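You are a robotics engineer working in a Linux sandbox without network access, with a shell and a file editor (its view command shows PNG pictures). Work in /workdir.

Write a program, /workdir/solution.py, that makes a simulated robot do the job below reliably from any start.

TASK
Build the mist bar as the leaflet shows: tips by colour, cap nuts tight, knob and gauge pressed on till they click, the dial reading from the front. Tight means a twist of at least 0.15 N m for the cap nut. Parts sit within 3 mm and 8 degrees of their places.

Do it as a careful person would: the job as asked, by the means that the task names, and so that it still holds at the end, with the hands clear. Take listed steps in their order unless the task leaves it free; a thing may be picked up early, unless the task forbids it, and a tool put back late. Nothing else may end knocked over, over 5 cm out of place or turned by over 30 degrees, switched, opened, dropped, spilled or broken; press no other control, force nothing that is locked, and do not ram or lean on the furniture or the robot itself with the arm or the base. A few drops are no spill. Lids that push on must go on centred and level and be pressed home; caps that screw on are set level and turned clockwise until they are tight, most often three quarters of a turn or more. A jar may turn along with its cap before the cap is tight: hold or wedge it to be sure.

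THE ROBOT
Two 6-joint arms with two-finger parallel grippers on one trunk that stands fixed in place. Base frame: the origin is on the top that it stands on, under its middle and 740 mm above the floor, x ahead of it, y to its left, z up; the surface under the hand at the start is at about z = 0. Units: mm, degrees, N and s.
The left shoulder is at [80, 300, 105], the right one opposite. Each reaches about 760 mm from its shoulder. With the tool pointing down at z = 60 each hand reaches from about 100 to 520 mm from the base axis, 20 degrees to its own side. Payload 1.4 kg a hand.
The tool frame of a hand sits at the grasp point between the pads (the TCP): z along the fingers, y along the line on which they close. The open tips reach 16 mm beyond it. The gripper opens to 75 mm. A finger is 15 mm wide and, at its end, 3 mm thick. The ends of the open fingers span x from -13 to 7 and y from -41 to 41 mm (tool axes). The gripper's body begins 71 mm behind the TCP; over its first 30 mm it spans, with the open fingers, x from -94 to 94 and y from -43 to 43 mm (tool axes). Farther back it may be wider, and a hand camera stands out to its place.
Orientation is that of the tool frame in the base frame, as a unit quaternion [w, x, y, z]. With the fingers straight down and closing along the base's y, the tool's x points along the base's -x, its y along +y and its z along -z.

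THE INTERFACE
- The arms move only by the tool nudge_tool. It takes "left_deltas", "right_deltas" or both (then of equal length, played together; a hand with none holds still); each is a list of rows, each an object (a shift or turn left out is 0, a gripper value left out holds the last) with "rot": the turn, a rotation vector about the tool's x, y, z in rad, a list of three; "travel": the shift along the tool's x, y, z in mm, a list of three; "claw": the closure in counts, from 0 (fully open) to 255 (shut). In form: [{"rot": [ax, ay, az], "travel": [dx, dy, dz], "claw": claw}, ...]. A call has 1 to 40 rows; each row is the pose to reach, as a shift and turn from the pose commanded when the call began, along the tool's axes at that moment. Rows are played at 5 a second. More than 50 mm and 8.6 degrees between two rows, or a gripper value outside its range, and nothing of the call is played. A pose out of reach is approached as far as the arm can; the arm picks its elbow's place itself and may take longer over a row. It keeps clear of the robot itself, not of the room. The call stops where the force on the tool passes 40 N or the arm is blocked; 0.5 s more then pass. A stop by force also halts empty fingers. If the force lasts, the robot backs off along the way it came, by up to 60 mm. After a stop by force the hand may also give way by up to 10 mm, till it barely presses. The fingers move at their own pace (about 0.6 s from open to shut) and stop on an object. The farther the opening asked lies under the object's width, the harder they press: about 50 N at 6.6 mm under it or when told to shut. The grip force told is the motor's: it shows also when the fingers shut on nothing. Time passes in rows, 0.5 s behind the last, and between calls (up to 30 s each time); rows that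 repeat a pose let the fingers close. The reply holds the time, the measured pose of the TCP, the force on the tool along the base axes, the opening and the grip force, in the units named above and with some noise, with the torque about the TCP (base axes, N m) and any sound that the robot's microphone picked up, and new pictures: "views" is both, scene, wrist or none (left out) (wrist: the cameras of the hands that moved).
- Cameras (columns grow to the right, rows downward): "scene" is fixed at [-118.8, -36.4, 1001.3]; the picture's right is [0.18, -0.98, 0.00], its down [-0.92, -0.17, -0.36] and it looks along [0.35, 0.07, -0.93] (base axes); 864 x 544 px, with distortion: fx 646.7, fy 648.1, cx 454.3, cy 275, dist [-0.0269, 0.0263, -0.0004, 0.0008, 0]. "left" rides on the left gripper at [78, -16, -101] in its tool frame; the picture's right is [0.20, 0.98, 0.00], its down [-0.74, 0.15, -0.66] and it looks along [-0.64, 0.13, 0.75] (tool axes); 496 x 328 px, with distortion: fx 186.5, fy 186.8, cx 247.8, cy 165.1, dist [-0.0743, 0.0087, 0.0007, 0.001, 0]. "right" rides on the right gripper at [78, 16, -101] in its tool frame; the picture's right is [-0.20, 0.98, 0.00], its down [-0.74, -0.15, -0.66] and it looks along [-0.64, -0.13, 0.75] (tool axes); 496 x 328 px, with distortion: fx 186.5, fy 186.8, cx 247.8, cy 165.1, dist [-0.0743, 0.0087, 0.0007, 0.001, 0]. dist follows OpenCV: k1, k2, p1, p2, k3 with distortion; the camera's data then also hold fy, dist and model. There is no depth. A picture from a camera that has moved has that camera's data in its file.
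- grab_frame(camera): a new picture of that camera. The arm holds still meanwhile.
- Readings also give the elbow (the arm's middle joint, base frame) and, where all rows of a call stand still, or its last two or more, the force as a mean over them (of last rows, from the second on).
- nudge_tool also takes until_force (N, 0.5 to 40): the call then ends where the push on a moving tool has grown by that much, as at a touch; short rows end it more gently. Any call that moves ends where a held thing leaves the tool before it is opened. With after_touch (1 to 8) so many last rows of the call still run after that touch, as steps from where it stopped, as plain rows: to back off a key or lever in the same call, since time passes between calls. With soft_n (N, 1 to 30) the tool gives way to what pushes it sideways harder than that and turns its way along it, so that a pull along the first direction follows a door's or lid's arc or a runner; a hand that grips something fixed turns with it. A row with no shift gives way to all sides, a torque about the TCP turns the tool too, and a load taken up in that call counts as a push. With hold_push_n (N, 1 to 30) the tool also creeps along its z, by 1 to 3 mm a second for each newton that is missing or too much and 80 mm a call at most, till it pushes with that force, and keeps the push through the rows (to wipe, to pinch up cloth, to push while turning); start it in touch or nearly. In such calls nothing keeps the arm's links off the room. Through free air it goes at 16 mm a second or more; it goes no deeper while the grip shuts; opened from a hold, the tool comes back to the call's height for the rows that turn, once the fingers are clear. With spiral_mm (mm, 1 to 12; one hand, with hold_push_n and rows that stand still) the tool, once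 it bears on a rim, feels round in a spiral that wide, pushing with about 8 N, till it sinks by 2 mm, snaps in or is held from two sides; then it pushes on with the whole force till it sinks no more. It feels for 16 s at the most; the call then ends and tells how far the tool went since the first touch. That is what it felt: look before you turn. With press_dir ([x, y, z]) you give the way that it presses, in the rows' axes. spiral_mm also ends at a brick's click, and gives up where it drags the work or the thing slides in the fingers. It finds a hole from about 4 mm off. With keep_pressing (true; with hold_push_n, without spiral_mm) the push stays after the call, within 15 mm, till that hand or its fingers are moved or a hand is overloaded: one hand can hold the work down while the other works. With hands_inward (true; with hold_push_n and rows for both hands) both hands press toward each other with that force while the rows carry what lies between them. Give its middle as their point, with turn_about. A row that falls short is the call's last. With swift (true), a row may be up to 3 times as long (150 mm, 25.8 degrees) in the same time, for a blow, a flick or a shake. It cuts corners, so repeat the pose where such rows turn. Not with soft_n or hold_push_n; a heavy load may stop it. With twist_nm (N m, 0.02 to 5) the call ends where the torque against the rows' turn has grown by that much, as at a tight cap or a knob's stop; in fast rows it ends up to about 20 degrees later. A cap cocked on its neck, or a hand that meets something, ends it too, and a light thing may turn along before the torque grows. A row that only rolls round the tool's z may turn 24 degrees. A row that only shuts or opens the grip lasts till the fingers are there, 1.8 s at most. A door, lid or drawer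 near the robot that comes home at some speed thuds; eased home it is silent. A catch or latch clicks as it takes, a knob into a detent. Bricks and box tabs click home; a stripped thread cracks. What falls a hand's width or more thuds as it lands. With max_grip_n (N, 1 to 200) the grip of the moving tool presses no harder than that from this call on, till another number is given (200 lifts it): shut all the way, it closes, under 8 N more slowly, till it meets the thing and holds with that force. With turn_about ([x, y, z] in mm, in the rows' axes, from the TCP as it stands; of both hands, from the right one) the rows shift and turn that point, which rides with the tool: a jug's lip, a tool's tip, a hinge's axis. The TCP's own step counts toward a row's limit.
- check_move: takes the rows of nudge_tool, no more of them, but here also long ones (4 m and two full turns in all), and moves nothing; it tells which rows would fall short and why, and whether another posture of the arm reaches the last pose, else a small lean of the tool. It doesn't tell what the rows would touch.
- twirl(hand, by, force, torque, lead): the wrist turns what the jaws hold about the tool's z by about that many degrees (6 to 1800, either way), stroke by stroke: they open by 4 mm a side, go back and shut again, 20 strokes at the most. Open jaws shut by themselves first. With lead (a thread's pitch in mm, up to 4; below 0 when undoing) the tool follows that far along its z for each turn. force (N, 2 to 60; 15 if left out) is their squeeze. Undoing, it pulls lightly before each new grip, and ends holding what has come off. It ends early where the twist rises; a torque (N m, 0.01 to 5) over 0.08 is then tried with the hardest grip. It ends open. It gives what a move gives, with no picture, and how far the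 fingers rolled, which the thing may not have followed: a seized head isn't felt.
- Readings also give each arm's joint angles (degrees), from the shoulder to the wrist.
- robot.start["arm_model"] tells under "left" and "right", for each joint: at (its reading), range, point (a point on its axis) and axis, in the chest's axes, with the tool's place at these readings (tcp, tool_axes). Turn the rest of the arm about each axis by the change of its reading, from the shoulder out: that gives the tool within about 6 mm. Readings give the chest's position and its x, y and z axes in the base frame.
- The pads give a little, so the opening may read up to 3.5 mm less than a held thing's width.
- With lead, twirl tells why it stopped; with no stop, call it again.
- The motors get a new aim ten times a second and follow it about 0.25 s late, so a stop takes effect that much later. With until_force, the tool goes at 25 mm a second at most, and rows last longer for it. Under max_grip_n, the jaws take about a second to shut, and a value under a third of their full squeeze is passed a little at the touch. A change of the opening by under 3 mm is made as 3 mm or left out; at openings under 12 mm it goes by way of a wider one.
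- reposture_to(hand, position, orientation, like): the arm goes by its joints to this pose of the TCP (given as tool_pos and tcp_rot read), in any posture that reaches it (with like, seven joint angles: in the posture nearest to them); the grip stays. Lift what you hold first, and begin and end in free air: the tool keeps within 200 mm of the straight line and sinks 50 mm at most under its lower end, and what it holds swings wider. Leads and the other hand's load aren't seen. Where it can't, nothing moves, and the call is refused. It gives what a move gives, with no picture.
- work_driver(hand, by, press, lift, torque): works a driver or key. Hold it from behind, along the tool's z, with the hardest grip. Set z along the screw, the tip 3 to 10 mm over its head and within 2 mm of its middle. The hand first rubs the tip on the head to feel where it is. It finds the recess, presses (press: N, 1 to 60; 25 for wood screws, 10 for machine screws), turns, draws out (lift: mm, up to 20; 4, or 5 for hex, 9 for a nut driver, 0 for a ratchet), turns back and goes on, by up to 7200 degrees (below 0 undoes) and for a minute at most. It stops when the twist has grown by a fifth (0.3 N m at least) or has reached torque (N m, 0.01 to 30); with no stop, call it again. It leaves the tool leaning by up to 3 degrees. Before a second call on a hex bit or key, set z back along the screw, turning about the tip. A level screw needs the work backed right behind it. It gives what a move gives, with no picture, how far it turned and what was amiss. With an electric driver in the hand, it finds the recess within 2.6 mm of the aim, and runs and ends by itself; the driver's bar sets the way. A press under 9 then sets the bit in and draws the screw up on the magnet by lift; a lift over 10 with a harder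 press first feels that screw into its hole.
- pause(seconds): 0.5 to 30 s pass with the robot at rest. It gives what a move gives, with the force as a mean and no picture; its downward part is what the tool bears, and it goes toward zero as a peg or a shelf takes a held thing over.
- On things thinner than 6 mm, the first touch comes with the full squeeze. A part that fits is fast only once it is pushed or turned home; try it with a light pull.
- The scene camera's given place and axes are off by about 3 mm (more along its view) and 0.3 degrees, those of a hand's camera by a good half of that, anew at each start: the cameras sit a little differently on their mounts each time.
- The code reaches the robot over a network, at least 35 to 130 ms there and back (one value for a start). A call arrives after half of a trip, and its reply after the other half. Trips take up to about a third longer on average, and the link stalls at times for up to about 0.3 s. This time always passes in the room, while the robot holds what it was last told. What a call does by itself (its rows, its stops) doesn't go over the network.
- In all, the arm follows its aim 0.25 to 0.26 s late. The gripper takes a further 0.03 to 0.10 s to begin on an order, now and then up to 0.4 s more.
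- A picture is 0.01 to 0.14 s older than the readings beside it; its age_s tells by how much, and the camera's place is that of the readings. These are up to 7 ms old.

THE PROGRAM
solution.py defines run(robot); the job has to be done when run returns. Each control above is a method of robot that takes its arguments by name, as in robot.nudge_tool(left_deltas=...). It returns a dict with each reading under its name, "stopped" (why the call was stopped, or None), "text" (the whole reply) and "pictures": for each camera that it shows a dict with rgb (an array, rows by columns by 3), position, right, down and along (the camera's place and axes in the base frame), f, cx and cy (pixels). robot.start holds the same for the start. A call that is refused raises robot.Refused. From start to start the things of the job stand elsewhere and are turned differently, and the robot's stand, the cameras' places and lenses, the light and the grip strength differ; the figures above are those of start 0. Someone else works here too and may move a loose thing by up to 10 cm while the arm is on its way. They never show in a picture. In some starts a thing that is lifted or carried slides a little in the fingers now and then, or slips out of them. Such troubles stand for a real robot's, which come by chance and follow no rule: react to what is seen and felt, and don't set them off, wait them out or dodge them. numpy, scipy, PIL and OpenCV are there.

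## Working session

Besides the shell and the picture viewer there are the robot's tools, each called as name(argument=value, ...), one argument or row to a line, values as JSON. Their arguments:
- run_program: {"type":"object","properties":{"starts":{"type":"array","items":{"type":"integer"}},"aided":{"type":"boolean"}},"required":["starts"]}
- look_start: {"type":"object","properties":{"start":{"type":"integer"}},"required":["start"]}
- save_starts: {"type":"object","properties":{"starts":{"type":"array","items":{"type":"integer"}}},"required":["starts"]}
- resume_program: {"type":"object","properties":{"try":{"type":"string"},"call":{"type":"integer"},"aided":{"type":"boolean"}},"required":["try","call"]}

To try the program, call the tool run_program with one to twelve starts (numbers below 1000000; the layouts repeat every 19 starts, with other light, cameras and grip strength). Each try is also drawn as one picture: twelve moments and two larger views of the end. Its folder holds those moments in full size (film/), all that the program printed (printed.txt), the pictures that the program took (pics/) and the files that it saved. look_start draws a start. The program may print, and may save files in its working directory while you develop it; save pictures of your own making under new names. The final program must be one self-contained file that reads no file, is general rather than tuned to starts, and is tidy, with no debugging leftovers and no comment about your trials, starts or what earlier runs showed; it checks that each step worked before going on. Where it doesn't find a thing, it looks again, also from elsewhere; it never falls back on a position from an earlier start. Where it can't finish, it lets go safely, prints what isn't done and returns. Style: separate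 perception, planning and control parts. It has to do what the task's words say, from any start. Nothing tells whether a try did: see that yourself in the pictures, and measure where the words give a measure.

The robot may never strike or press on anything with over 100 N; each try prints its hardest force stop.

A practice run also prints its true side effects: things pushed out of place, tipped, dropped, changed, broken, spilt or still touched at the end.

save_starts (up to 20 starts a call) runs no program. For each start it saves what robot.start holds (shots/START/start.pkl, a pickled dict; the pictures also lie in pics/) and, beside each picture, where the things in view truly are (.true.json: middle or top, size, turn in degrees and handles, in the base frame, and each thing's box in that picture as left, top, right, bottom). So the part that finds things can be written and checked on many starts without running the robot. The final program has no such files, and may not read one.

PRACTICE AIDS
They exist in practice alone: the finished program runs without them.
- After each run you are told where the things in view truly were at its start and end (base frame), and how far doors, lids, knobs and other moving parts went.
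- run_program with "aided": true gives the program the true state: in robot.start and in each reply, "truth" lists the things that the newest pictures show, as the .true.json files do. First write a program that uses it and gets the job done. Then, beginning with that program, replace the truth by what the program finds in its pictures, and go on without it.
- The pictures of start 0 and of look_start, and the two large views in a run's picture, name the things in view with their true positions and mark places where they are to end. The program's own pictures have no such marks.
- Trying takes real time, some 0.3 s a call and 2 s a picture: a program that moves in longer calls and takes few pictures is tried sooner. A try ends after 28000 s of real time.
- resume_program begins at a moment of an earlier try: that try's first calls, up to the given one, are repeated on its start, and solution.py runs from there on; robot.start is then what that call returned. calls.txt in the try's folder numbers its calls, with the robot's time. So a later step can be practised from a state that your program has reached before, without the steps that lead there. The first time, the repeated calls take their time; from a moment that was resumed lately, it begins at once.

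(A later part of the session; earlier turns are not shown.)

```bash
cd /workdir; cat src/e_things.py
```

```text
# =============================================================================
# Perception: finding the boards, the leaflet and the parts
# =============================================================================

CELL = 2.0
TABLE_X, TABLE_Y = np.arange(0, 640, CELL), np.arange(-720, 720, CELL)
TABLE_GRID = np.stack(np.meshgrid(TABLE_X, TABLE_Y, indexing="ij"), -1)


def top_view(pictures, height, solids):
    """For each cell of a level plane, the share of each colour in the pictures that show it."""
    votes = np.zeros(TABLE_GRID.shape[:2] + (len(COLOURS),), "f4")
    for picture in pictures:
        distance = np.hypot(flat_distance(TABLE_GRID, picture.eye), picture.eye[2] - height)
        rows, columns = np.nonzero(distance < 460)
        pixels = picture.pixels(np.c_[TABLE_GRID[rows, columns], np.full(len(rows), height)])
        shown = picture.lens.shows(pixels)
        rows, columns, (across, down) = rows[shown], columns[shown], pixels[shown].round().astype(int).T
        rays = picture.lens.rays[::4, ::4] @ picture.camera[:3, :3].T
        depth = nearest_hit(picture.eye, rays.reshape(-1, 3), solids + picture.gripper()).reshape(rays.shape[:2])
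        clear = ndimage.minimum_filter(depth, 3)[down // 4, across // 4] > distance[rows, columns] - 6
        votes[rows, columns, picture.colours[down, across]] += clear * (200 / distance[rows, columns]) ** 2
    return votes / (votes.sum(-1, keepdims=True) + 0.05)


def share_of(view, *colours):
    return view[..., [COLOURS.index(colour) for colour in colours]].sum(-1)


def read_cells(image, points):
    """The values of a top view at some points."""
    cells = (np.asarray(points)[..., :2] - TABLE_GRID[0, 0]) / CELL
    return ndimage.map_coordinates(image, np.moveaxis(cells, -1, 0), order=1)


def best_rectangle(inside, outside, size, yaws):
    """The pose and score of the rectangle that `inside` fills best while `outside` surrounds it."""
    steps = np.arange(-norm(size) // 2 - 14, norm(size) // 2 + 15, CELL)
    grid = np.stack(np.meshgrid(steps, steps, [0], indexing="ij"), -1)[:, :, 0] - steps.mean() * np.array([1, 1, 0])
    best = -np.inf, None
    for yaw in yaws:
        beyond = (np.abs(grid @ turn(yaw * Z_AXIS))[..., :2] - np.array(size) / 2).max(-1)
        bands = (beyond > -10) & (beyond <= 0), (beyond > 0) & (beyond < 10)
        scores = sum(cv2.filter2D(image, -1, band.astype("f4") / band.sum(), borderType=cv2.BORDER_CONSTANT)
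                     for image, band in zip((inside, outside), bands)) / 2
        if scores.max() > best[0]:
            best = scores.max(), flat_pose(*TABLE_GRID[np.unravel_index(scores.argmax(), scores.shape)], yaw)
    return best


def find_leaflet(low_view):
    """The leaflet, by the line on which it meets the table; None if there is none."""
    paper = share_of(low_view, "white", "grey") * (TABLE_GRID[..., 0] > 330)
    score, frame = best_rectangle(paper, share_of(low_view, "table"), (30, LEAFLET_WIDTH), rad(np.arange(-30, 31)))
    return Fixture([(LEAFLET_BLOCK, pose())], frame @ pose(-12 * X_AXIS)) if score > 0.5 else None


def find_boards(low_view, strip_view):
    """The boards, from top views at the heights of their plates and of their strips."""
    def likelihood(board):
        """Dark holes tell which board it is and which way round; in doubt, its strip is at the back."""
        return read_cells(dark, apply(board.pose, board.layout.holes)).mean() + 0.2 * board.pose[0, 1]

    grey, table = (share_of(low_view + strip_view, *colours) / 2 for colours in (("grey", "white"), ("table",)))
    dark = cv2.blur(share_of(strip_view, "black"), (3, 3))
    boards = []
    for _ in BOARD_LAYOUTS:
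        score, frame = best_rectangle(grey, table, BOARD_SIZE, rad(np.arange(0, 180, 2)))
        if score < 0.6:
            break
        grey[flat_distance(TABLE_GRID, frame[:3, 3]) < 90] = 0
        choices = [Fixture(BOARD_BLOCKS + layout.pegs, frame @ flat_pose(0, 0, yaw), layout)
                   for layout in BOARD_LAYOUTS for yaw in (0, np.pi)]
        boards.append(max(choices, key=likelihood))
    return boards


@dataclass(eq=False)
class Part:
    kind: Kind
    pose: np.ndarray
    score: float = 0.0
    origin: "Part" = None  # in a plan, the real part that is to be brought to this pose

    @property
    def middle(self):
        return apply(self.pose, self.kind.shape.middle)

    @property
    def axis(self):
        return self.pose[:3, 2]

    @property
    def upright(self):
        return self.axis[2] > 0.95

    @property
    def keyed(self):
        """Whether its turn about its axis is known and has to be kept track of."""
        return self.kind is GAUGE and self.upright

    def solids(self):
        return [(self.kind.shape, self.pose)]


POOR_SCORE, FAIR_SCORE, GOOD_SCORE, SURE_SCORE = 0.45, 0.7, 1.1, 1.35  # of sightings
score_of = itemgetter(0)
POINTING_ERROR = 0.5   # pixels by which a calibrated picture may be off
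LOWEST_VIEW = rad(22)  # a flatter line of sight tells too little about where a thing is on the table


def nearest_views(pictures, point, solids, count):
    """The pictures with the closest clear view down on a point."""
    def clear(picture):
        way = point - picture.eye
        return (unit(way)[2] < -np.sin(LOWEST_VIEW) and picture.lens.shows(picture.pixels(point), 8)
                and nearest_hit(picture.eye, unit(way)[None], solids + picture.gripper())[0] > norm(way) - 15)
    return list(itertools.islice(filter(clear, sorted(pictures, key=lambda picture: norm(picture.eye - point))), count))


def best_shift(sightings, spread, error=POINTING_ERROR):
    """The shift of the things sighted that fits the sightings best, if it is about as large as `spread`."""
    shift = np.zeros(3)
    for tolerance in (np.inf, 9, 9):
        normal, pull = np.diag(np.array(spread, float) ** -2), np.zeros(3)
        for seen in sightings:
            pixel, slopes = jacobian(seen.picture.pixels, seen.point + shift)
            weight, miss = np.linalg.inv(np.linalg.inv(seen.precision) + error ** 2 * np.eye(2)), seen.pixel - pixel
            weight /= 1 + miss @ weight @ miss / tolerance
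            normal, pull = normal + slopes.T @ weight @ slopes, pull + slopes.T @ weight @ (miss + slopes @ shift)
        shift = np.linalg.solve(normal, pull)
    return shift


def located(part, views, solids, reach):
    """The part, shifted by up to `reach` mm along the table to where the pictures show it, and scored there."""
    def sightings(frame, reach):
        found = [sight(view, part.kind.shape, frame, solids + view.gripper(),
                       int(np.ceil(reach / view.mm_per_pixel(part.middle)))) for view in views]
        return [seen for seen in found if seen]
    fair = [seen for seen in sightings(part.pose, reach) if seen.score > FAIR_SCORE]
    if not fair:
        return Part(part.kind, part.pose)
    frame = shifted(part.pose, best_shift(fair, (30, 30, 0.01)))
    if abs(part.axis[2]) < 0.9:
        motions = np.array([np.r_[X_AXIS, 0, 0, 0], np.r_[Y_AXIS, 0, 0, 0],
                            pivot(frame, apply(frame, part.kind.shape.middle), 0.2 * Z_AXIS)])
        frame = fitted(fair[0].picture, part.kind.shape, frame, solids + fair[0].picture.gripper(), motions)
    scores = sorted((seen.score for seen in sightings(frame, 0.5)), reverse=True)
    return Part(part.kind, frame, float(np.mean(scores[:max(2, len(scores) - 1)] or 0)))


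def look_alikes(part):
    """The poses that a lying part is easily mistaken for: shifted along its length, or turned end for end."""
    along = unit(part.axis * (1, 1, 0)) * part.kind.shape.bound
    return [Part(part.kind, pose(part.middle + share * along, turn(yaw * Z_AXIS)) @ shifted(part.pose, -part.middle))
            for yaw in (0, np.pi) for share in (-0.6, -0.3, 0, 0.3, 0.6)]


def face_brightness(picture, frame, height, radii, angles):
    """The picture's brightness on a part's flat face, by angle and radius."""
    face = np.dstack([np.outer(np.cos(angles), radii), np.outer(np.sin(angles), radii)])
    face = np.pad(face, ((0, 0), (0, 0), (0, 1)), constant_values=height)
    return cv2.remap(smoothed(picture)[0].mean(2), picture.pixels(apply(frame, face)).astype("f4"), None, cv2.INTER_LINEAR)


def socket_evidence(kind, views):
    """How much some views, each a picture with the part's pose in it, speak for its dark socket being at its foot."""
    radii, evidence = (0.7 * kind.socket, (kind.socket + kind.shape.radius) / 2), 0.0
    for (picture, frame), (height, side) in itertools.product(views, ((0, -1), (kind.shape.top, 1))):
        facing = side * unit(apply(inverse(frame), picture.eye) - height * Z_AXIS)[2]
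        if facing > 0.3:
            inside, outside = np.median(face_brightness(picture, frame, height, radii, rad(np.arange(0, 360, 15))), 0) + 1
            evidence += side * facing * (min(inside / outside, 1) - 0.75)
    return evidence


def needle_turn(views):
    """By how much to turn the gauge about its axis for its x to point to the top of the dial.

    Each view is a picture with the gauge's pose in it. The needle is the longest thin dark line from the middle.
    """
    angles, evidence = rad(np.arange(0, 360, 2)), 0
    for picture, frame in views:
        grey = face_brightness(picture, frame, GAUGE.shape.top, np.arange(3, 13), angles)
        line = np.minimum(np.roll(grey, 12, 0), np.roll(grey, -12, 0)) - grey
        evidence = evidence + np.sort(line, 1)[:, :6].mean(1).clip(0)
    return wrap(angles[ndimage.gaussian_filter1d(evidence, 1.5, mode="wrap").argmax()] - NEEDLE_ANGLE)


def colour_spots(shape, colour, views):
    """Points where the top views show a spot like a part's surface of that colour, the most distinct first."""
    size = 2 * int(shape.rims_of(colour)[:, 0].max() / CELL / 1.5) + 1
    shares = [view @ credit_for(colour) ** 3 for view in views.values()]
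    contrast = np.array([cv2.blur(share, (size, size)) - cv2.blur(share, (3 * size,) * 2) for share in shares])
    best = contrast.max(0)
    rows, columns = np.nonzero((best == ndimage.maximum_filter(best, size + 2)) & (best > 0.15))
    heights = np.array(list(views))[contrast[:, rows, columns].argmax(0)]
    return np.c_[TABLE_GRID[rows, columns], heights][np.argsort(-best[rows, columns])]


class Scene:
    """What is known of the things on the table."""

    VIEW_HEIGHTS = 3, STRIP_TOP, 24, 40

    def __init__(self, arms):
        self.robot_solids = [(MAST, pose())] + [(solid, pose(arm.base)) for arm in arms for solid in ARM_BASE]
        self.bar = self.leaflet = self.patch_colours = self.bare_table = None
        self.boards, self.loose, self.marks = [], [], []
        self.stacks = [[] for _ in PORT_PLACES]  # the parts on each port

    @property
    def fitted(self):
        return [part for stack in self.stacks for part in stack]

    def fixed_solids(self):
        fixtures = [fixture for fixture in (self.bar, self.leaflet, *self.boards) if fixture]
        return self.robot_solids + [solid for fixture in fixtures for solid in fixture.solids()]

    def solids(self, without=None):
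        without = without and (without.origin or without)
        return self.fixed_solids() + [solid for part in self.loose + self.fitted if part is not without
                                      for solid in part.solids()]

    def port(self, number):
        """The pose of a port's mouth."""
        return self.bar.pose @ pose(PORT_PLACES[number])

    def on_table(self, point, margin=0):
        middle = self.bar.pose[1, 3] if self.bar else 0
        return abs(point[1] - middle) < TABLE_HALF_WIDTH - margin

    def calibrate(self, pictures):
        """Finds the bar and calibrates the arms against it. Tells whether that worked."""
        found = find_bar(pictures)
        if found is None:
            return False
        self.bar, self.patch_colours, patches = found
        fingers = [mark for picture in pictures if picture.opening > 10 for mark in finger_marks(picture)]
        adjust(fingers + patches, 6)
        for reach in (8, 3):
            self.marks = fingers + [mark for picture in pictures for mark in port_marks(picture, self.bar, reach)]
            adjust(self.marks)
        return True

    def port_sightings(self, arm):
        return sum(mark.thing is self.bar and mark.picture.arm is arm for mark in self.marks)

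    def bar_shift(self, picture, held=()):
        """How far the ports lie from their known places, as this one picture has it."""
        sightings = []
        for number, shape in enumerate(PORT_SHAPES):
            others = [solid for solid in self.solids() if solid[0] is not shape] + picture.gripper() + list(held)
            seen = sight(picture, shape, self.port(number), others, 4)
            if seen and seen.edge_score > 0.3 and seen.colour_score > 0.3:
                sightings.append(seen)
        return best_shift(sightings, (2, 2, 2), 0.2)

    def mouth(self, picture, number, held):
        """The point on the table under a port's axis, or under the peg that stands in it, as this picture has it."""
        shift = self.bar_shift(picture, held)
        for peg in (part for part in self.stacks[number] if part.kind in (STRAINER, SPOOL)):
            seen = sight(picture, peg.kind.shape, shifted(peg.pose, shift), self.solids(peg) + picture.gripper() + held, 2)
            if seen and seen.score > GOOD_SCORE:
                shift = shift + best_shift([seen], (0.4, 0.4, 0.01), 0.2)
        return self.port(number)[:3, 3] * (1, 1, 0) + shift

    def refine_calibration(self, pictures):
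        """Adds the standing parts to the marks, which carries the calibration to all of the table."""
        for part in (part for part in self.loose if part.axis[2] > 0.99 and part.score > GOOD_SCORE):
            solids = self.solids(without=part)
            for picture in nearest_views(pictures, part.middle, solids, 10):
                seen = sight(picture, part.kind.shape, part.pose, solids + picture.gripper(), 3)
                if seen and seen.score > GOOD_SCORE and seen.share > 0.8 and norm(picture.eye - part.middle) < 400:
                    self.marks.append(Mark(part, part.kind.shape.middle, picture, seen.pixel, seen.precision))
        adjust(self.marks)

    def find_fixtures(self, pictures):
        low_view, strip_view = (top_view(pictures, height, self.robot_solids + self.bar.solids())
                                for height in self.VIEW_HEIGHTS[:2])
        self.bare_table = share_of(low_view, "table") > 0.6
        self.leaflet = find_leaflet(low_view)
        self.boards = find_boards(low_view, strip_view)

    def missing(self, kind):
        return kind.count - sum(part.kind is kind for part in self.loose + self.fitted)

    def find_parts(self, pictures):
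        """Finds the loose parts anew. Where a thing may be of several kinds, the best reading of all things counts."""
        known, self.loose = self.loose, []
        tall = self.robot_solids + [solid for fixture in (self.bar, self.leaflet) if fixture for solid in fixture.solids()]
        views = {height: top_view(pictures, height, tall) for height in self.VIEW_HEIGHTS}
        wanted = [kind for kind in KINDS for _ in range(self.missing(kind))]
        found = [part for kind in dict.fromkeys(wanted) for part in self.candidates(kind, views, pictures)]
        found.sort(key=lambda part: -part.score)
        merits, readings = np.zeros((len(wanted), len(found))), {}
        for part in found:
            place = next(number for number, other in enumerate(found) if flat_distance(part.middle, other.middle) < 11)
            stayed = any(other.kind is part.kind and norm(other.middle - part.middle) < 6 for other in known)
            merits[[kind is part.kind for kind in wanted], place] = part.score - FAIR_SCORE + 0.25 * stayed
            readings.setdefault((part.kind, place), part)
        for slot, place in sorted(zip(*linear_sum_assignment(merits, maximize=True)), key=itemgetter(1)):
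            part = readings.get((wanted[slot], place))
            if part and self.may_hold(part.kind, part.middle):
                self.add_loose(part, pictures)

    def candidates(self, kind, views, pictures):
        """What may be parts of a kind, on the boards' seats and at spots of its colours in some top views."""
        found = []
        for colour in kind.colours:
            points = (point for point in (*self.seats(kind), *colour_spots(kind.shape, colour, views))
                      if self.may_hold(kind, point, 4))
            for point in itertools.islice(points, 8 + 4 * kind.count):
                if sum(part.score > SURE_SCORE for part in found) >= self.missing(kind):
                    return found
                part = self.examine(kind, point, pictures, colour)
                rivals = [other for other in found if flat_distance(part.middle, other.middle) < 11]
                if part.score > max([FAIR_SCORE] + [other.score for other in rivals]) and self.may_hold(kind, part.middle):
                    found = [other for other in found if other not in rivals] + [part]
        return found

    def add_loose(self, part, pictures):
        """Takes note of a part, after a close look at which way round it is."""
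        solids = self.solids()
        views = [(view, located(part, [view], solids, 3).pose) for view in nearest_views(pictures, part.middle, solids, 5)]
        if part.kind.socket and socket_evidence(part.kind, views) < 0:
            part.pose = part.pose @ pose(part.kind.shape.top * Z_AXIS, turn(np.pi * X_AXIS))
        if part.keyed and views:
            part.pose = part.pose @ flat_pose(0, 0, needle_turn(views[:4]))
        self.loose.append(part)

    def seat_of(self, kind, port):
        """The pose of a part that is home on a port."""
        return raised(self.port(port), kind.fit.seat - PORT_TOP)

    def seen_on(self, port, kind, pictures):
        """The part of this kind on a port, as low as any picture shows it there; None if none shows it."""
        seat, solids, parts = self.seat_of(kind, port), self.solids(), []
        for picture in nearest_views(pictures, apply(seat, kind.shape.top * Z_AXIS), solids, 4):
            frame = shifted(seat, self.bar_shift(picture, [(kind.shape, seat)]))
            found = [(seen.score - 0.15 * bool(lift), lift, seen) for lift in (0, 5, 10, 15, 20)
                     if (seen := sight(picture, kind.shape, raised(frame, lift), solids + picture.gripper(), 3, 0.2))]
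            score, lift, seen = max(found, default=(0, 0, None), key=score_of)
            trace('   seen_on %.2f' % score, seen and '%.2f %.1f' % (seen.colour_score, lift + best_shift([seen], (0.3, 0.3, 10))[2]))  #DEV
            if score > 0.9 and seen.colour_score > 0.25:
                parts.append(Part(kind, raised(seat, lift + best_shift([seen], (0.3, 0.3, 10))[2]), score))
        return min(parts, default=None, key=lambda part: part.pose[2, 3])

    def find_on(self, port, kind, pictures):
        """The part of this kind on a port, unless all of its kind are clearly seen elsewhere."""
        weakest = min((part for part in self.loose if part.kind is kind), default=None, key=lambda part: part.score)
        if not self.missing(kind) and weakest.score > GOOD_SCORE:
            return None
        part = self.seen_on(port, kind, pictures)
        if part and not self.missing(kind):
            self.loose.remove(weakest)
        return part

    def may_hold(self, kind, point, slack=0):
        """Whether a part's middle may lie at a point: on the table, and clear of everything that may look like it."""
        holes = [apply(board.pose, hole) for board in self.boards for hole in board.layout.holes]
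        taken = holes + [part.middle for part in self.loose] + [self.port(number)[:3, 3] for number in range(5)]
        solids = self.robot_solids + self.bar.solids()[1:] + (self.leaflet.solids() if self.leaflet else [])
        room = clearances(np.array([(*point[:2], height) for height in (2, 40)]), solids).min()
        needed = max(3, min(kind.shape.radius, kind.shape.middle[2]) - 3 - slack)
        return self.on_table(point) and flat_distance(taken, point).min() > 11 and room > needed

    def seats(self, kind):
        """The places where the boards hold parts of a kind."""
        return [apply(board.pose, seat) for board in self.boards for owner, seat in board.layout.seats if owner is kind]

    def floor_at(self, point):
        """The height of the level surface on which a part would rest at a point."""
        flats = [solid for solid in self.fixed_solids() if isinstance(solid[0], Convex)]
        rays = unit(np.array([(x, y, -1000.0) for x in (-3, 3) for y in (-3, 3)]))  # a foot may overhang an edge
        return max(0.0, 1000 - nearest_hit(np.r_[point[:2], 1000], rays, flats).min())

    def poses_at(self, kind, point, colour):
        """The poses in which a part may rest at a point, with its surface of a colour there or else its middle."""
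        for seat in self.seats(kind):
            if flat_distance(seat, point) < 9:
                return [pose(seat)]
        shape, floor = kind.shape, self.floor_at(point)
        along = shape.rims_of(colour)[:, 1].mean() - shape.middle[2] if colour else 0
        rotations = [(turn(yaw * Z_AXIS) @ turn(lean * Y_AXIS), height) for lean, height in shape.rests()
                     for yaw in rad(np.arange(0, 360, 24) if np.sin(lean) > 0.1 else [0])]
        return [pose(np.r_[point[:2] - along * rotation[:2, 2], floor + height] - rotation @ shape.middle, rotation)
                for rotation, height in rotations]

    def examine(self, kind, point, pictures, colour=None, likely_axis=Z_AXIS):
        """The best reading of the pictures as a part of this kind near a point."""
        solids = self.solids()

        def checked(part, reach):
            return located(part, nearest_views(pictures, part.middle, solids, 5), solids, reach)

        views = nearest_views(pictures, point, solids, 1)
        guesses = [located(Part(kind, frame), views, solids, 8) for frame in self.poses_at(kind, point, colour)]
        guesses = sorted(guesses, key=lambda part: -part.score - abs(part.axis[2]) ** 9)[:4]
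        parts = [checked(part, 5) for part in guesses]
        best = max(parts, key=lambda part: part.score)
        if best.score > FAIR_SCORE and abs(best.axis[2]) < 0.9:
            parts += [checked(part, 3) for part in look_alikes(best)]
        return max(parts, key=lambda part: part.score + 0.08 * part.axis @ likely_axis)


class Hold:
    """A part between the fingers. Its `frame` is its pose in the tool's frame."""

    SWINGS = rad([-45, -30, -20, -13, -7, 7, 13, 20, 30, 45])

    def __init__(self, picture, part):
        self.kind, self.height_known = part.kind, False
        frame, pinch = inverse(picture.tool) @ part.pose, part.kind.grip.height * Z_AXIS
        axis = unit(frame[:3, 2] * (1, 0, 1))  # the pads square it up
        rotation = turn_onto(frame[:3, 2], axis) @ frame[:3, :3] if part.keyed else np.c_[np.cross(Y_AXIS, axis), Y_AXIS, axis]
        self.frame = pose(apply(frame, pinch), rotation) @ pose(-pinch)

    def corners(self):
        """Points that enclose the part, in the tool's frame."""
        shape = self.kind.shape
        return apply(self.frame, list(itertools.product(*[(-shape.radius, shape.radius)] * 2, (shape.bottom, shape.top))))

    def swing(self, tool, frame, angle):
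        """The step by which the part swings about the line between the pads."""
        return pivot(frame, apply(frame, self.kind.grip.height * Z_AXIS), angle * tool[:3, 1])

    def fit(self, picture, frame, others, slide, swing):
        """The pose near `frame` that the picture shows, if the part may slide and swing by about so much."""
        tool = picture.tool
        shifts = np.c_[np.diag([0.7, 0.4, slide]) @ tool[:3, :3].T, np.zeros((3, 3))]
        return fitted(picture, self.kind.shape, frame, others, np.vstack([shifts, self.swing(tool, frame, swing)]))

    def follow_slip(self, picture, solids):
        """Takes note of any slide or swing in the fingers. Tells whether the picture shows the part."""
        tool, shape, others = picture.tool, self.kind.shape, solids + picture.gripper()

        def reading(angle, reach):
            frame = moved(tool @ self.frame, self.swing(tool, tool @ self.frame, angle))
            seen = sight(picture, shape, frame, others, reach) if reach else None
            if seen:
                frame = shifted(frame, best_shift([seen], (1, 1, 2)))
            frame = self.fit(picture, frame, others, 0.7, 0.02 if angle else 1e-4)
            doubt = (0.4 if self.kind in TIPS.values() else 0.12) * bool(angle) + 0.01 * reach
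            return match(picture, shape, frame, others) - doubt, frame

        readings = [reading(0, 0), reading(0, 4)] + [reading(angle, 0) for angle in self.SWINGS]
        if max(readings, key=score_of)[0] < FAIR_SCORE:
            readings += [reading(angle, 12) for angle in (0, *self.SWINGS)]
        score, frame = max(readings, key=score_of)
        step = step_between(tool @ self.frame, frame)
        trace('   slip? %.2f/%.2f' % (readings[0][0], score), step[:3] @ tool[:3, :3], '%.0f' % deg(step[3:] @ tool[:3, 1]), truth(self.kind, apply(frame, shape.middle)))  #DEV
        if score < POOR_SCORE:
            return False
        self.frame = inverse(tool) @ frame
        self.height_known &= norm(step[:3]) < 1.5 and norm(step[3:]) < 0.05
        return True

    def seen_in(self, picture, solids):
        """The part's pose as the picture shows it; None if it is not there."""
        others = solids + picture.gripper()
        seen = sight(picture, self.kind.shape, picture.tool @ self.frame, others, 3)
        in_place = seen and seen.score > FAIR_SCORE and norm(seen.pixel - picture.pixels(seen.point)) < 2
        if in_place or self.follow_slip(picture, solids):
            return self.fit(picture, picture.tool @ self.frame, others, 0.3, 0.02)
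        return None

    def stands_at(self, picture, frame, height):
        """Takes note of the true height of the part's foot, which one camera can't tell from its distance."""
        ray = unit(frame[:3, 3] - picture.eye)
        foot = frame[:3, 3] + ray * (height - frame[2, 3]) / ray[2]
        self.frame = pose(apply(inverse(picture.tool), foot), self.frame[:3, :3])
        self.height_known = True
```

```bash
cd /workdir; cat src/f_planning.py src/g_control.py
```

```text
# =============================================================================
# Planning: grasps, detours over the table, and paths
# =============================================================================

DOWNWARD = np.diag([-1.0, 1.0, -1.0])
TRAVEL_HEIGHT = 88.0          # of the lowest point of the hand and of what it holds
SPINS = rad(np.arange(0, 360, 15))
FITTING_TILTS, OTHER_TILTS = rad([0, -10, 10, 20, 30]), rad([-39, -36, -24, -12, 0, 12, 24, 36, 42, 46])
STROKE = SPINS[:7]            # the turns through which the hand goes back between two grips of a cap nut
STEADY_REACH = 450.0          # farther out the arm sways and sticks
DETOUR_COST = 6.0
NO_WAY, cost_of = (np.inf, None), itemgetter(0)


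def pointing(yaw, tilt=0.0):
    """The orientation of a tool whose fingers point down and lean by `tilt` toward the heading `yaw`."""
    return turn(yaw * Z_AXIS) @ turn(-tilt * Y_AXIS) @ DOWNWARD


@lru_cache(maxsize=None)
def gripper_points(openings):
    """Points that cover the gripper at some openings, and the extra room that each should have."""
    pieces = [(piece.surface(gap) + side * opening / 2 * Y_AXIS, room) for opening in openings for side in FINGERS
              for piece, gap, room in zip(FINGERS[side], (5, 11), (0, 1))]
    pieces += [(block.surface(30), 5) for block in GRIPPER_BLOCKS]
    return np.vstack([points for points, _ in pieces]), np.concatenate([[room] * len(points) for points, room in pieces])


def hand_points(arm, tools, openings):
    """For each tool pose, points that cover the gripper and its camera; and the extra room that each should have."""
    points, needed = gripper_points(openings)
    camera = apply(arm.nominal_mount, CAMERA_BLOCK.corners)
    placed = np.vstack([points, camera]) @ np.swapaxes(tools[..., :3, :3], -1, -2) + tools[..., None, :3, 3]
    return placed, np.r_[needed, [5] * len(camera)]


def room_around(arm, tools, openings, solids):
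    """For each tool pose, how much room the gripper and its camera have to spare."""
    placed, needed = hand_points(arm, tools, openings)
    return (np.minimum(clearances(placed, solids), placed[..., 2]) - needed).min(1)


def room_to_own_arm(arm, tools, shoulders, elbows):
    """For each posture, how far the hand is from its own upper arm and base."""
    placed, needed = hand_points(arm, tools, (30,))
    spans, points = (elbows - shoulders)[..., None, :], placed - shoulders[..., None, :]
    shares = ((points * spans).sum(-1) / (spans ** 2).sum(-1)).clip(0, 1)
    upper = norm(points - shares[..., None] * spans, axis=-1) - 40
    return (np.minimum(upper, ARM_BASE[0].distance(placed - arm.base)) - needed).min(-1)


def reach_costs(arm, tools):
    """For each tool pose, how awkward it is for the arm; inf where it is out of reach."""
    joints = arm.solve(tools)
    miss = arm.tool(joints) - tools
    low, high = arm.usable_limits()
    spare = deg(np.minimum(joints - low, high - joints)).min(-1)
    reached = (norm(miss[..., :3, 3], axis=-1) < 0.5) & (np.abs(miss[..., :3, :3]).max((-1, -2)) < 0.005) & (spare > 1.5)
    readings, points, _ = arm.chain(joints)
    links = np.linspace(points[..., [1, 2, 3], :], points[..., [2, 3, 5], :], 7)
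    room = np.minimum(flat_distance(links, (0, 0)) - 100, flat_distance(links, arm.base * (1, -1, 1)) - 150).min((0, -1))
    own_room = room_to_own_arm(arm, readings, points[..., 1, :], points[..., 2, :])
    stretch = flat_distance(tools[..., :3, 3], arm.base) - STEADY_REACH
    shortfalls = np.array([(10 - spare) / 4.5, (40 - room) / 20, (20 - own_room) / 3, stretch / 45])
    return np.where(reached & (room > 0), (shortfalls.clip(0) ** 2).sum(0) + 0.4 * joints[..., 5] ** 2, np.inf)


def pose_costs(arm, tools, openings, solids):
    """For each tool pose, how hard it is to work there, coming from above; inf where it can't be done."""
    costs = np.full(len(tools), np.inf)
    near = np.flatnonzero((tools[:, 2, 2] < -0.55) & (flat_distance(tools[:, :3, 3], arm.base) < 700))
    if len(near):
        costs[near] = reach_costs(arm, np.array([tools[near], raised(tools[near], 30)])).max(0)
    reached = np.flatnonzero(np.isfinite(costs))
    if len(reached):
        room = room_around(arm, tools[reached], openings, solids)
        costs[reached] += np.where(room > 0.3, (6 - room).clip(0) ** 2 / 4, np.inf)
    return costs


def view_costs(arm, tools, point, solids):
    """For each tool pose, a cost for not seeing a point well from there, and for not seeing it from higher up."""
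    ways = (np.concatenate([tools, raised(tools, 70)]) @ arm.nominal_mount)[:, :3, 3] - point
    solids = [solid for solid in solids if clearances(point[None], [solid])[0] > 3]
    hidden = nearest_hit(point, unit(ways), solids) < norm(ways, axis=1)
    return (2.0 * hidden + 6.0 * (unit(ways)[:, 2] < np.sin(LOWEST_VIEW))).reshape(2, -1).sum(0)


def stances(frame):
    """The poses that look the same as this one for a round part, and have a level y for the pads to close along."""
    axis = frame[:3, 2]
    if abs(axis[2]) > 0.95:
        return [frame @ flat_pose(0, 0, spin) for spin in SPINS]
    across = unit(np.cross(Z_AXIS, axis))
    return [pose(frame[:3, 3], np.c_[np.cross(side * across, axis), side * across, axis]) for side in (-1, 1)]


def fingertip_height(tool):
    return apply(tool, FINGER_END)[:, 2].min()


def grasp_at(kind, stance, tilt, floor):
    """The tool's pose for taking a part, with the fingertips as deep as the floor allows."""
    rotation = pointing(heading_of(stance[:3, 1]) - np.pi / 2, tilt)
    pinch = apply(stance, kind.grip.height * Z_AXIS)
    tool = pose(pinch + rotation @ (kind.grip.setback, 0, kind.grip.depth - FINGER_REACH), rotation)
    lowest = max(floor + 1, pinch[2] - kind.grip.depth)
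    return shifted(tool, (lowest - fingertip_height(tool)) * rotation[:, 2] / rotation[2, 2])


def leaning(shape, frame, angle):
    """A part's pose, turned about its y and set on the table."""
    frame = frame @ pose(rotation=turn(angle * Y_AXIS))
    radii, heights = shape.profile.T
    return raised(frame, (radii * norm(frame[:2, 2]) - heights * frame[2, 2]).max() - frame[2, 3])


def safe_lean(shape):
    """A lean from which a part surely falls back onto its foot."""
    return 0.5 * np.arctan2(shape.profile[shape.profile[:, 1] < shape.bottom + 0.1, 0].max(), shape.weight_height)


@dataclass
class Move:
    """One hand takes a part and brings it to another pose."""
    arm: Arm
    part: Part
    grasp: np.ndarray     # the tool's pose when it takes the part
    opening: float        # of the fingers as they come down
    goal: np.ndarray      # the part's pose at the end
    release: np.ndarray   # the tool's pose there
    cost: float


def is_on_table(goal):
    return goal[2, 3] < 21


class Planner:
    """Chooses the arm, the grasp and any detours by which a part gets to its place."""

    def __init__(self, scene, arms):
        self.scene, self.arms = scene, arms
        self.failures = []  # moves that went wrong

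    def distrust(self, kind, arm, tools):
        """For each tool pose, an extra cost for being like one at which a move went wrong."""
        costs = np.zeros(len(tools))
        for move in (move for move in self.failures if move.arm is arm and move.part.kind is kind):
            for failed in (move.grasp, move.release):
                alike = np.einsum("nij,ij->n", tools[:, :3, :3], failed[:3, :3]) > 1 + 2 * np.cos(rad(25))
                costs += (flat_distance(tools[:, :3, 3], failed[:3, 3]) < 20) * (1 + 2 * alike)
        return costs

    def grasps(self, part, arm, tilts):
        """For each way of holding the part, the best grasp, as (grip, tool pose, opening, cost).

        The grip is the tool's pose in the part's frame.
        """
        kind, solids, floor = part.kind, self.scene.solids(without=part), self.scene.floor_at(part.middle)
        frames, flange = stances(part.pose), [(kind.flange, part.pose)] if kind.flange else []
        groups = [frames] if len(frames) > 2 and not part.keyed else [[frame] for frame in frames]
        for group, tilt in itertools.product(groups, tilts):
            tools = np.array([grasp_at(kind, frame, tilt, floor) for frame in group])
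            openings = [kind.grip.width + spare for spare in (14, 8)]
            costs = np.array([pose_costs(arm, tools, (opening, kind.grip.width), solids + flange) + extra
                              for opening, extra in zip(openings, (0, 1.5))])
            costs += view_costs(arm, tools, part.middle, solids) + self.distrust(kind, arm, tools)
            width, best = np.unravel_index(costs.argmin(), costs.shape)
            if np.isfinite(costs.min()):
                grip = inverse(part.pose if part.keyed else group[best]) @ tools[best]
                yield grip, tools[best], openings[width], costs.min()

    def release(self, part, arm, grip, goal, lean=0.0):
        """The cost and the tool's pose of the best way to hold a part at a goal, which is a port or the table.

        On the table it may lean either way by the given angle.
        """
        kind, solids = part.kind, self.scene.solids(without=part)
        options = [(frame, 0.0) for frame in ([goal] if part.keyed and not is_on_table(goal) else stances(goal))]
        if is_on_table(goal):
            lean = lean or safe_lean(kind.shape) * (goal[2, 2] > 0.95 and not part.upright)
            options = [(leaning(kind.shape, frame, angle), 3.0 * bool(angle))
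                       for frame, _ in options for angle in {0, -lean, lean}]
        frames, extras = map(np.array, zip(*options))
        tools, short = frames @ grip, 0 if is_on_table(goal) else kind.fit.release - kind.fit.seat
        costs = pose_costs(arm, raised(tools, short), (kind.grip.width + 8,), solids)
        if kind is NUT and short:
            costs = np.max([np.roll(costs, -steps) for steps in range(len(STROKE))], 0)
        costs += extras + self.distrust(kind, arm, tools)
        return costs.min(), tools[costs.argmin()]

    def moves(self, part, goals):
        """For each arm and goal, the best move there, if there is one."""
        best, tilts = {}, OTHER_TILTS if all(map(is_on_table, goals)) else FITTING_TILTS
        for arm in self.arms:
            for grip, grasp, opening, cost in self.grasps(part, arm, tilts):
                cost += (deg(np.arccos(-grasp[2, 2].clip(-1, 1))) / 10) ** 2 * part.upright
                for number, goal in enumerate(goals):
                    more, release = self.release(part, arm, grip, goal)
                    if cost + more < getattr(best.get((arm, number)), "cost", np.inf):
                        best[arm, number] = Move(arm, part, grasp, opening, goal, release, cost + more)
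        return sorted(best.values(), key=lambda move: move.cost)

    def free_spots(self, part, arms, count):
        """Open places on the table that the arms reach with ease."""
        points = np.pad(TABLE_GRID[::8, ::8], ((0, 0), (0, 0), (0, 1)), constant_values=2)
        bare = ndimage.distance_transform_edt(self.scene.bare_table)[::8, ::8] * CELL
        room = clearances(points, self.scene.solids(without=part), 70.0)
        awkward = sum((np.abs(flat_distance(points, arm.base) - 300) - 70).clip(0) for arm in arms)
        merit = np.where((bare > 12) & (room > 20), room - 0.4 * awkward - 0.03 * flat_distance(points, part.middle), -np.inf)
        spots = []
        while len(spots) < count and np.isfinite(merit.max()):
            spots.append(points[np.unravel_index(merit.argmax(), merit.shape)] * (1, 1, 0))
            merit[flat_distance(points, spots[-1]) < 45] = -np.inf
        return spots

    def resting_places(self, part):
        """Poses on the table in which the part may be put down: first the upright ones, then those on its side."""
        shape = part.kind.shape
        spots = [spot for arms in (self.arms, *zip(self.arms)) for spot in self.free_spots(part, arms, len(arms) + 1)]
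        yield [flat_pose(*spot[:2], 0) for spot in spots]
        if not part.upright:
            lean, height = min(shape.rests(), key=lambda rest: abs(rest[0] - np.pi / 2))
            yield [pose(spot + height * Z_AXIS, turn(yaw * Z_AXIS) @ turn(lean * Y_AXIS)) @ pose(-shape.middle)
                   for spot in spots[::2] for yaw in SPINS[::3]]

    def best_way(self, part, goal, detours):
        """The cost and the first move of the easiest way to the goal by at most so many stops on the table."""
        ways = [(move.cost, move) for move in self.moves(part, [goal])] if part.upright else []
        for rests in self.resting_places(part) if detours else []:
            if min(ways, default=NO_WAY, key=cost_of)[0] < (2 if part.upright else np.inf) * DETOUR_COST:
                break
            for move in self.moves(part, rests)[:8]:
                onward, _ = self.best_way(Part(part.kind, move.goal, origin=part.origin or part), goal, detours - 1)
                ways.append((DETOUR_COST + move.cost + onward, move))
                if detours > 1 and np.isfinite(onward):
                    break
        return min([NO_WAY] + ways, key=cost_of)

    def best_choice(self, parts, goals):
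        """Of some like parts, that one for the first goal which leaves the easiest moves for all the goals."""
        costs = [[min(self.best_way(part, goal, 0)[0], 2 * DETOUR_COST) for part in parts] for goal in goals[:len(parts)]]
        return parts[linear_sum_assignment(np.square(costs))[1][0]]

    def next_move(self, kind, goals):
        """The first move of the easiest way to bring a part of this kind to the first goal; None if there is no way."""
        parts = [part for part in self.scene.loose if part.kind is kind]
        choices = [part for part in parts if part.score > GOOD_SCORE - 0.15] or parts
        if len(choices) > 1:
            choices = [self.best_choice(choices, goals)]
        for detours in range(3):
            cost, move = min([NO_WAY] + [self.best_way(part, goals[0], detours) for part in choices], key=cost_of)
            if cost < (np.inf if detours else 2 * DETOUR_COST):
                break
            choices = parts if detours else choices
        return move or self.clearing_move(parts, goals[0])

    def clearing_move(self, parts, goal):
        """A move that takes away another loose part from beside some parts or from beside a goal."""
        places = [goal[:3, 3]] + [part.middle for part in parts]
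        gaps = {other: min(flat_distance(place, other.middle) or np.inf for place in places) for other in self.scene.loose}
        moves = (move for other in sorted(gaps, key=gaps.get) if parts and gaps[other] < 70
                 for rests in self.resting_places(other) for move in self.moves(other, rests))
        return next(moves, None)


class HoleSearch:
    """Where to aim a part next, given that the camera may be a little off and where the part did not go in.

    Places are offsets from the hole as seen, along and across the camera's line of sight.
    """

    DOUBT, CAPTURE = np.array([1.5, 0.7]), 0.7

    def __init__(self):
        self.places = np.stack(np.meshgrid(*[np.arange(-5, 5.1, 0.25)] * 2), -1)
        self.odds = (1 + ((self.places / self.DOUBT) ** 2).sum(-1) / 4) ** -3

    def next_place(self):
        return self.places.reshape(-1, 2)[ndimage.gaussian_filter(self.odds, 2).argmax()]

    def rule_out(self, place):
        self.odds *= 1 - 0.8 * np.exp(-(norm(self.places - place, axis=-1) / self.CAPTURE) ** 2 / 2)


def above(tool, held=()):
    """The tool pose, raised if need be till the gripper and the points that it holds are at travel height."""
    lowest = apply(tool, np.vstack([gripper_points((40,))[0], *held]))[:, 2].min()
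    return raised(tool, max(0.0, TRAVEL_HEIGHT - lowest))


def route(arm, start, end, solids):
    """Joint readings that lead from one raised posture to another, drawn in and up where that is needed."""
    shares = np.linspace(0, 1, 25)[:, None]
    plain = start + shares * (end - start)
    tools = arm.tool(plain)
    tools[:, 2, 3] = np.linspace(tools[0, 2, 3], tools[-1, 2, 3], len(tools))
    inward = unit((arm.base - tools[:, :3, 3]) * (1, 1, 0))
    choices = []
    for pull, lift in ((0, 0), (50, 10), (100, 30), (150, 60), (-50, 30), (-100, 60)):
        pulls = np.minimum(pull, (flat_distance(tools[:, :3, 3], arm.base)[:, None] - 200).clip(0))
        path = arm.solve(shifted(tools, np.sin(np.pi * shares) * (pulls * inward + lift * Z_AXIS)), plain)
        room = room_around(arm, arm.tool(path), (40,), solids)
        choices.append((room.min(), path[1:]))
        if room.min() > min(12, room[0] - 1, room[-1] - 1):
            break
    return max(choices, key=lambda choice: choice[0])[1]


def arm_solids(arm, joints, opening):
    """An arm's links and gripper as obstacles, each with its pose."""
    ends = arm.chain(joints)[1][[1, 2, 3, 5]]
    links = [(cylinder(50, norm(end - start)), pose(start, turn_onto(Z_AXIS, unit(end - start))))
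             for start, end in zip(ends, ends[1:])]
    tool = arm.tool(joints)
    return links + [(solid, tool @ frame) for solid, frame in gripper_solids(opening)]


# =============================================================================
# Control: moving one hand
# =============================================================================

FULL_OPENING = 75.0
ROWS_PER_CALL = 20
SHOULDER, WRIST = [1], [3, 4]  # the joints that lift the tool, and those that swing it sideways
JOINT_LAG = rad([0.17, 0.24, 0.2, 0.27, 0.2, 0.2])  # by which friction keeps each joint behind its aim


class Trouble(Exception):
    """A step did not go as planned."""


class Stopped(Trouble):
    """The robot ended a move early."""


class Hand:
    """One arm with its gripper and camera. All poses given to it are true poses."""

    def __init__(self, robot, side):
        self.robot, self.side = robot, side
        start, view = robot.start, robot.start["pictures"][side]
        self.arm = Arm(start["arm_model"][side], pose(start["chest position"], squared_up(start["chest axes"])), None)
        self.arm.nominal_mount = inverse(self.arm.home_tool) @ self.read_camera(view)
        self.lens, self.clicks = Lens(view), 0
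        self.take_in(start)
        self.aim = self.joints

    @staticmethod
    def read_camera(view):
        return pose(view["position"], squared_up([view["right"], view["down"], view["along"]]))

    def take_in(self, reply):
        """Updates the hand's state from a reply."""
        w, x, y, z = reply[self.side + "_tcp_rot"]
        reading = pose(reply[self.side + "_tool_pos"], Rotation.from_quat([x, y, z, w]).as_matrix())
        view = (reply.get("pictures") or {}).get(self.side)
        if view:
            reading[:3, :3] = (self.read_camera(view) @ inverse(self.arm.nominal_mount))[:3, :3]
        joints = rad(reply[self.side + "_joint angles"])[self.arm.real]
        self.joints = self.arm.solve_read(reading, joints, (joints - 0.1, joints + 0.1), 3)
        self.opening = reply[self.side + "_width"]
        self.clicks += any(sound in reply["text"].partition("heard:")[2] for sound in ("snap", "click"))
        self.reply = reply
        self.picture = Picture(view["rgb"], self.lens, self.arm, self.joints, self.opening) if view else None

    def send(self, control, **arguments):
        try:
            self.take_in(control(**arguments))
        except self.robot.Refused as refusal:
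            raise Trouble(f"the robot refused a move ({refusal})") from refusal

    @property
    def tool(self):
        return self.arm.tool(self.joints)

    def strides(self, waypoints, speed):
        """How many rows each step between some joint readings takes at `speed` mm a second."""
        tools = self.arm.read_tool(waypoints)
        turns = Rotation.from_matrix(tools[1:, :3, :3] @ np.swapaxes(tools[:-1, :3, :3], 1, 2)).magnitude()
        return np.maximum(norm(np.diff(tools[:, :3, 3], axis=0), axis=1) / (0.2 * speed), turns / rad(7)) + 1e-9

    def play(self, path, opening=None, look=False, **options):
        """Sends the aim along a path of joint readings, a row or more each."""
        path = np.vstack([self.aim, path])
        path = np.vstack([np.linspace(start, end, int(np.ceil(rows / 1.1)) + 1)[1:]
                          for start, end, rows in zip(path, path[1:], self.strides(path, 200))])
        for first in range(0, len(path), ROWS_PER_CALL):
            piece = path[first:first + ROWS_PER_CALL]
            steps = inverse(self.arm.read_tool(self.aim)) @ self.arm.read_tool(piece)
            rows = [{"travel": step[:3, 3].tolist(), "rot": turn_vector(step[:3, :3]).tolist()} for step in steps]
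            if opening is not None:
                for row in rows:
                    row["claw"] = int(round(255 * np.clip(1 - opening / FULL_OPENING, 0, 1)))
            views = "wrist" if look and first + ROWS_PER_CALL >= len(path) else "none"
            self.send(self.robot.nudge_tool, **{self.side + "_deltas": rows}, views=views, **options)
            self.aim = piece[-1]
            if self.reply["stopped"]:
                trace('  STOP', self.reply["stopped"][:90], calls())  #DEV
                self.aim = self.joints
                raise Stopped(f"the {self.side} hand was {self.reply['stopped']}")
            if "out of reach" in self.reply["text"]:
                short = norm(step_between(self.tool, self.arm.tool(self.aim))[:3])
                trace('  REACH', short, [line for line in self.reply["text"].split('\n') if 'reach' in line], calls())  #DEV
                self.relax()
                if short > 12:
                    raise Trouble(f"the {self.side} hand does not reach far enough")

    def relax(self):
        """Sets the robot's aim to where the hand is. A call that stops or falls short leaves it a little off."""
        joints = self.joints
        reading = self.arm.read_tool(joints)
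        self.send(self.robot.reposture_to, hand=self.side, like=self.reply[self.side + "_joint angles"],
                  position=reading[:3, 3].tolist(),
                  orientation=np.roll(Rotation.from_matrix(reading[:3, :3]).as_quat(), 1).tolist())
        self.aim = joints

    def hold(self, rows=1, **options):
        self.play([self.aim] * rows, **options)

    def look(self):
        """A picture from where the hand is now."""
        if self.picture is None:
            self.hold(look=True)
        return self.picture

    def follow(self, waypoints, speed=150.0, **options):
        """Goes smoothly through closely spaced joint readings, at most at `speed` mm a second."""
        waypoints = np.vstack([self.aim, self.within_limits(waypoints)])
        progress = np.r_[0, np.cumsum(self.strides(waypoints, speed))]
        pace = np.minimum(1, 0.4 + 0.3 * np.arange(500))
        paces = next(paces for paces in (np.minimum(pace[:count], pace[:count][::-1]) for count in range(1, 500))
                     if paces.sum() >= progress[-1])
        marks = np.cumsum(paces) / paces.sum() * progress[-1]
        path = np.stack([np.interp(marks, progress, joint) for joint in waypoints.T], -1)
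        self.play(list(path) + [path[-1]] * options.get("look", False), **options)

    def aim_for(self, joints):
        """The aim that should bring the joints to rest at these readings, given their friction."""
        way = joints - self.joints
        lag = self.aim - self.joints
        lag = np.sign(way) * np.clip(np.sign(way) * lag, 0.5 * JOINT_LAG, 3 * JOINT_LAG)
        lag = np.where(np.abs(way) > rad(0.7), np.sign(way) * JOINT_LAG, lag)
        return self.within_limits(np.where(np.abs(way) > rad(0.04), joints + lag, self.aim))

    def within_limits(self, joints):
        return np.clip(joints, self.arm.limits[0] + rad(0.8), self.arm.limits[1] - rad(0.8))

    def glide(self, target, speed=60.0, **options):
        """Moves the tool along a straight line."""
        start = self.tool
        step = step_between(start, target)
        shares = np.linspace(0, 1, 2 + int(norm(step[:3]) / 8 + norm(step[3:]) / 0.1))[1:]
        path = self.arm.solve(np.array([moved(start, share * step) for share in shares]),
                              np.tile(self.joints, (len(shares), 1)))
        self.follow(path + self.aim_for(path[-1]) - path[-1], speed, **options)

    def slopes(self, point):
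        """For each joint, how a point that rides with the tool moves as the joint turns."""
        _, points, axes = self.arm.chain(self.arm.true_joints(self.joints, self.arm.errors))
        return np.cross(axes, point - self.arm.drift(self.arm.errors) - points)

    def inch(self, point, shift, moving, rows=1, **options):
        """Shifts a point that rides with the tool by turning only some joints. Friction keeps the others still."""
        way = np.zeros(6)
        way[moving] = np.linalg.lstsq(self.slopes(point)[moving].T, shift, rcond=None)[0]
        low, high = self.arm.usable_limits()
        if (np.minimum(self.joints + way - low, high - self.joints - way)[moving] < rad(0.5)).any():
            return self.glide(shifted(self.tool, shift), 25, **options)
        aim = np.where(np.abs(way) > rad(0.06), self.aim_for(self.joints + way), self.joints)
        self.play([aim - way * (1 - row / rows) for row in range(1, rows + 1)], **options)

    def wiggle(self, size=rad(1.2), **options):
        """Stirs with the wrist, which works a part that has caught its hole further in."""
        angles = np.arange(0, 5 * np.pi + 0.1, np.pi / 3)
        sizes = size * np.minimum(1, (angles[-1] - angles) / (2 * np.pi))
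        path = np.tile(self.aim, (len(angles), 1))
        path[:, WRIST] += sizes[:, None] * np.c_[np.cos(angles), np.sin(angles)]
        self.play(list(path), **options)

    def pushing(self, path, force):
        """The aims that make the tool push down with a force (N) along a path of joint readings."""
        return np.array([joints + self.arm.lead_for(joints, -force * Z_AXIS) for joints in path])

    def press(self, force):
        self.play(self.pushing([self.joints] * 3, force))

    def ease(self):
        """Takes the strain off the joints, so that the hand does not spring when it lets go."""
        self.play([self.joints])

    def close(self, force):
        """Shuts the fingers with the strain taken off, as that shakes the joints free to follow their aim."""
        self.play([self.joints] * 3, opening=0, max_grip_n=force)
        for _ in range(4):
            if self.reply[self.side + "_grip_force"] < 0.4 * force:
                self.hold(2)

    def open(self, opening):
        self.hold(2, opening=opening)
```

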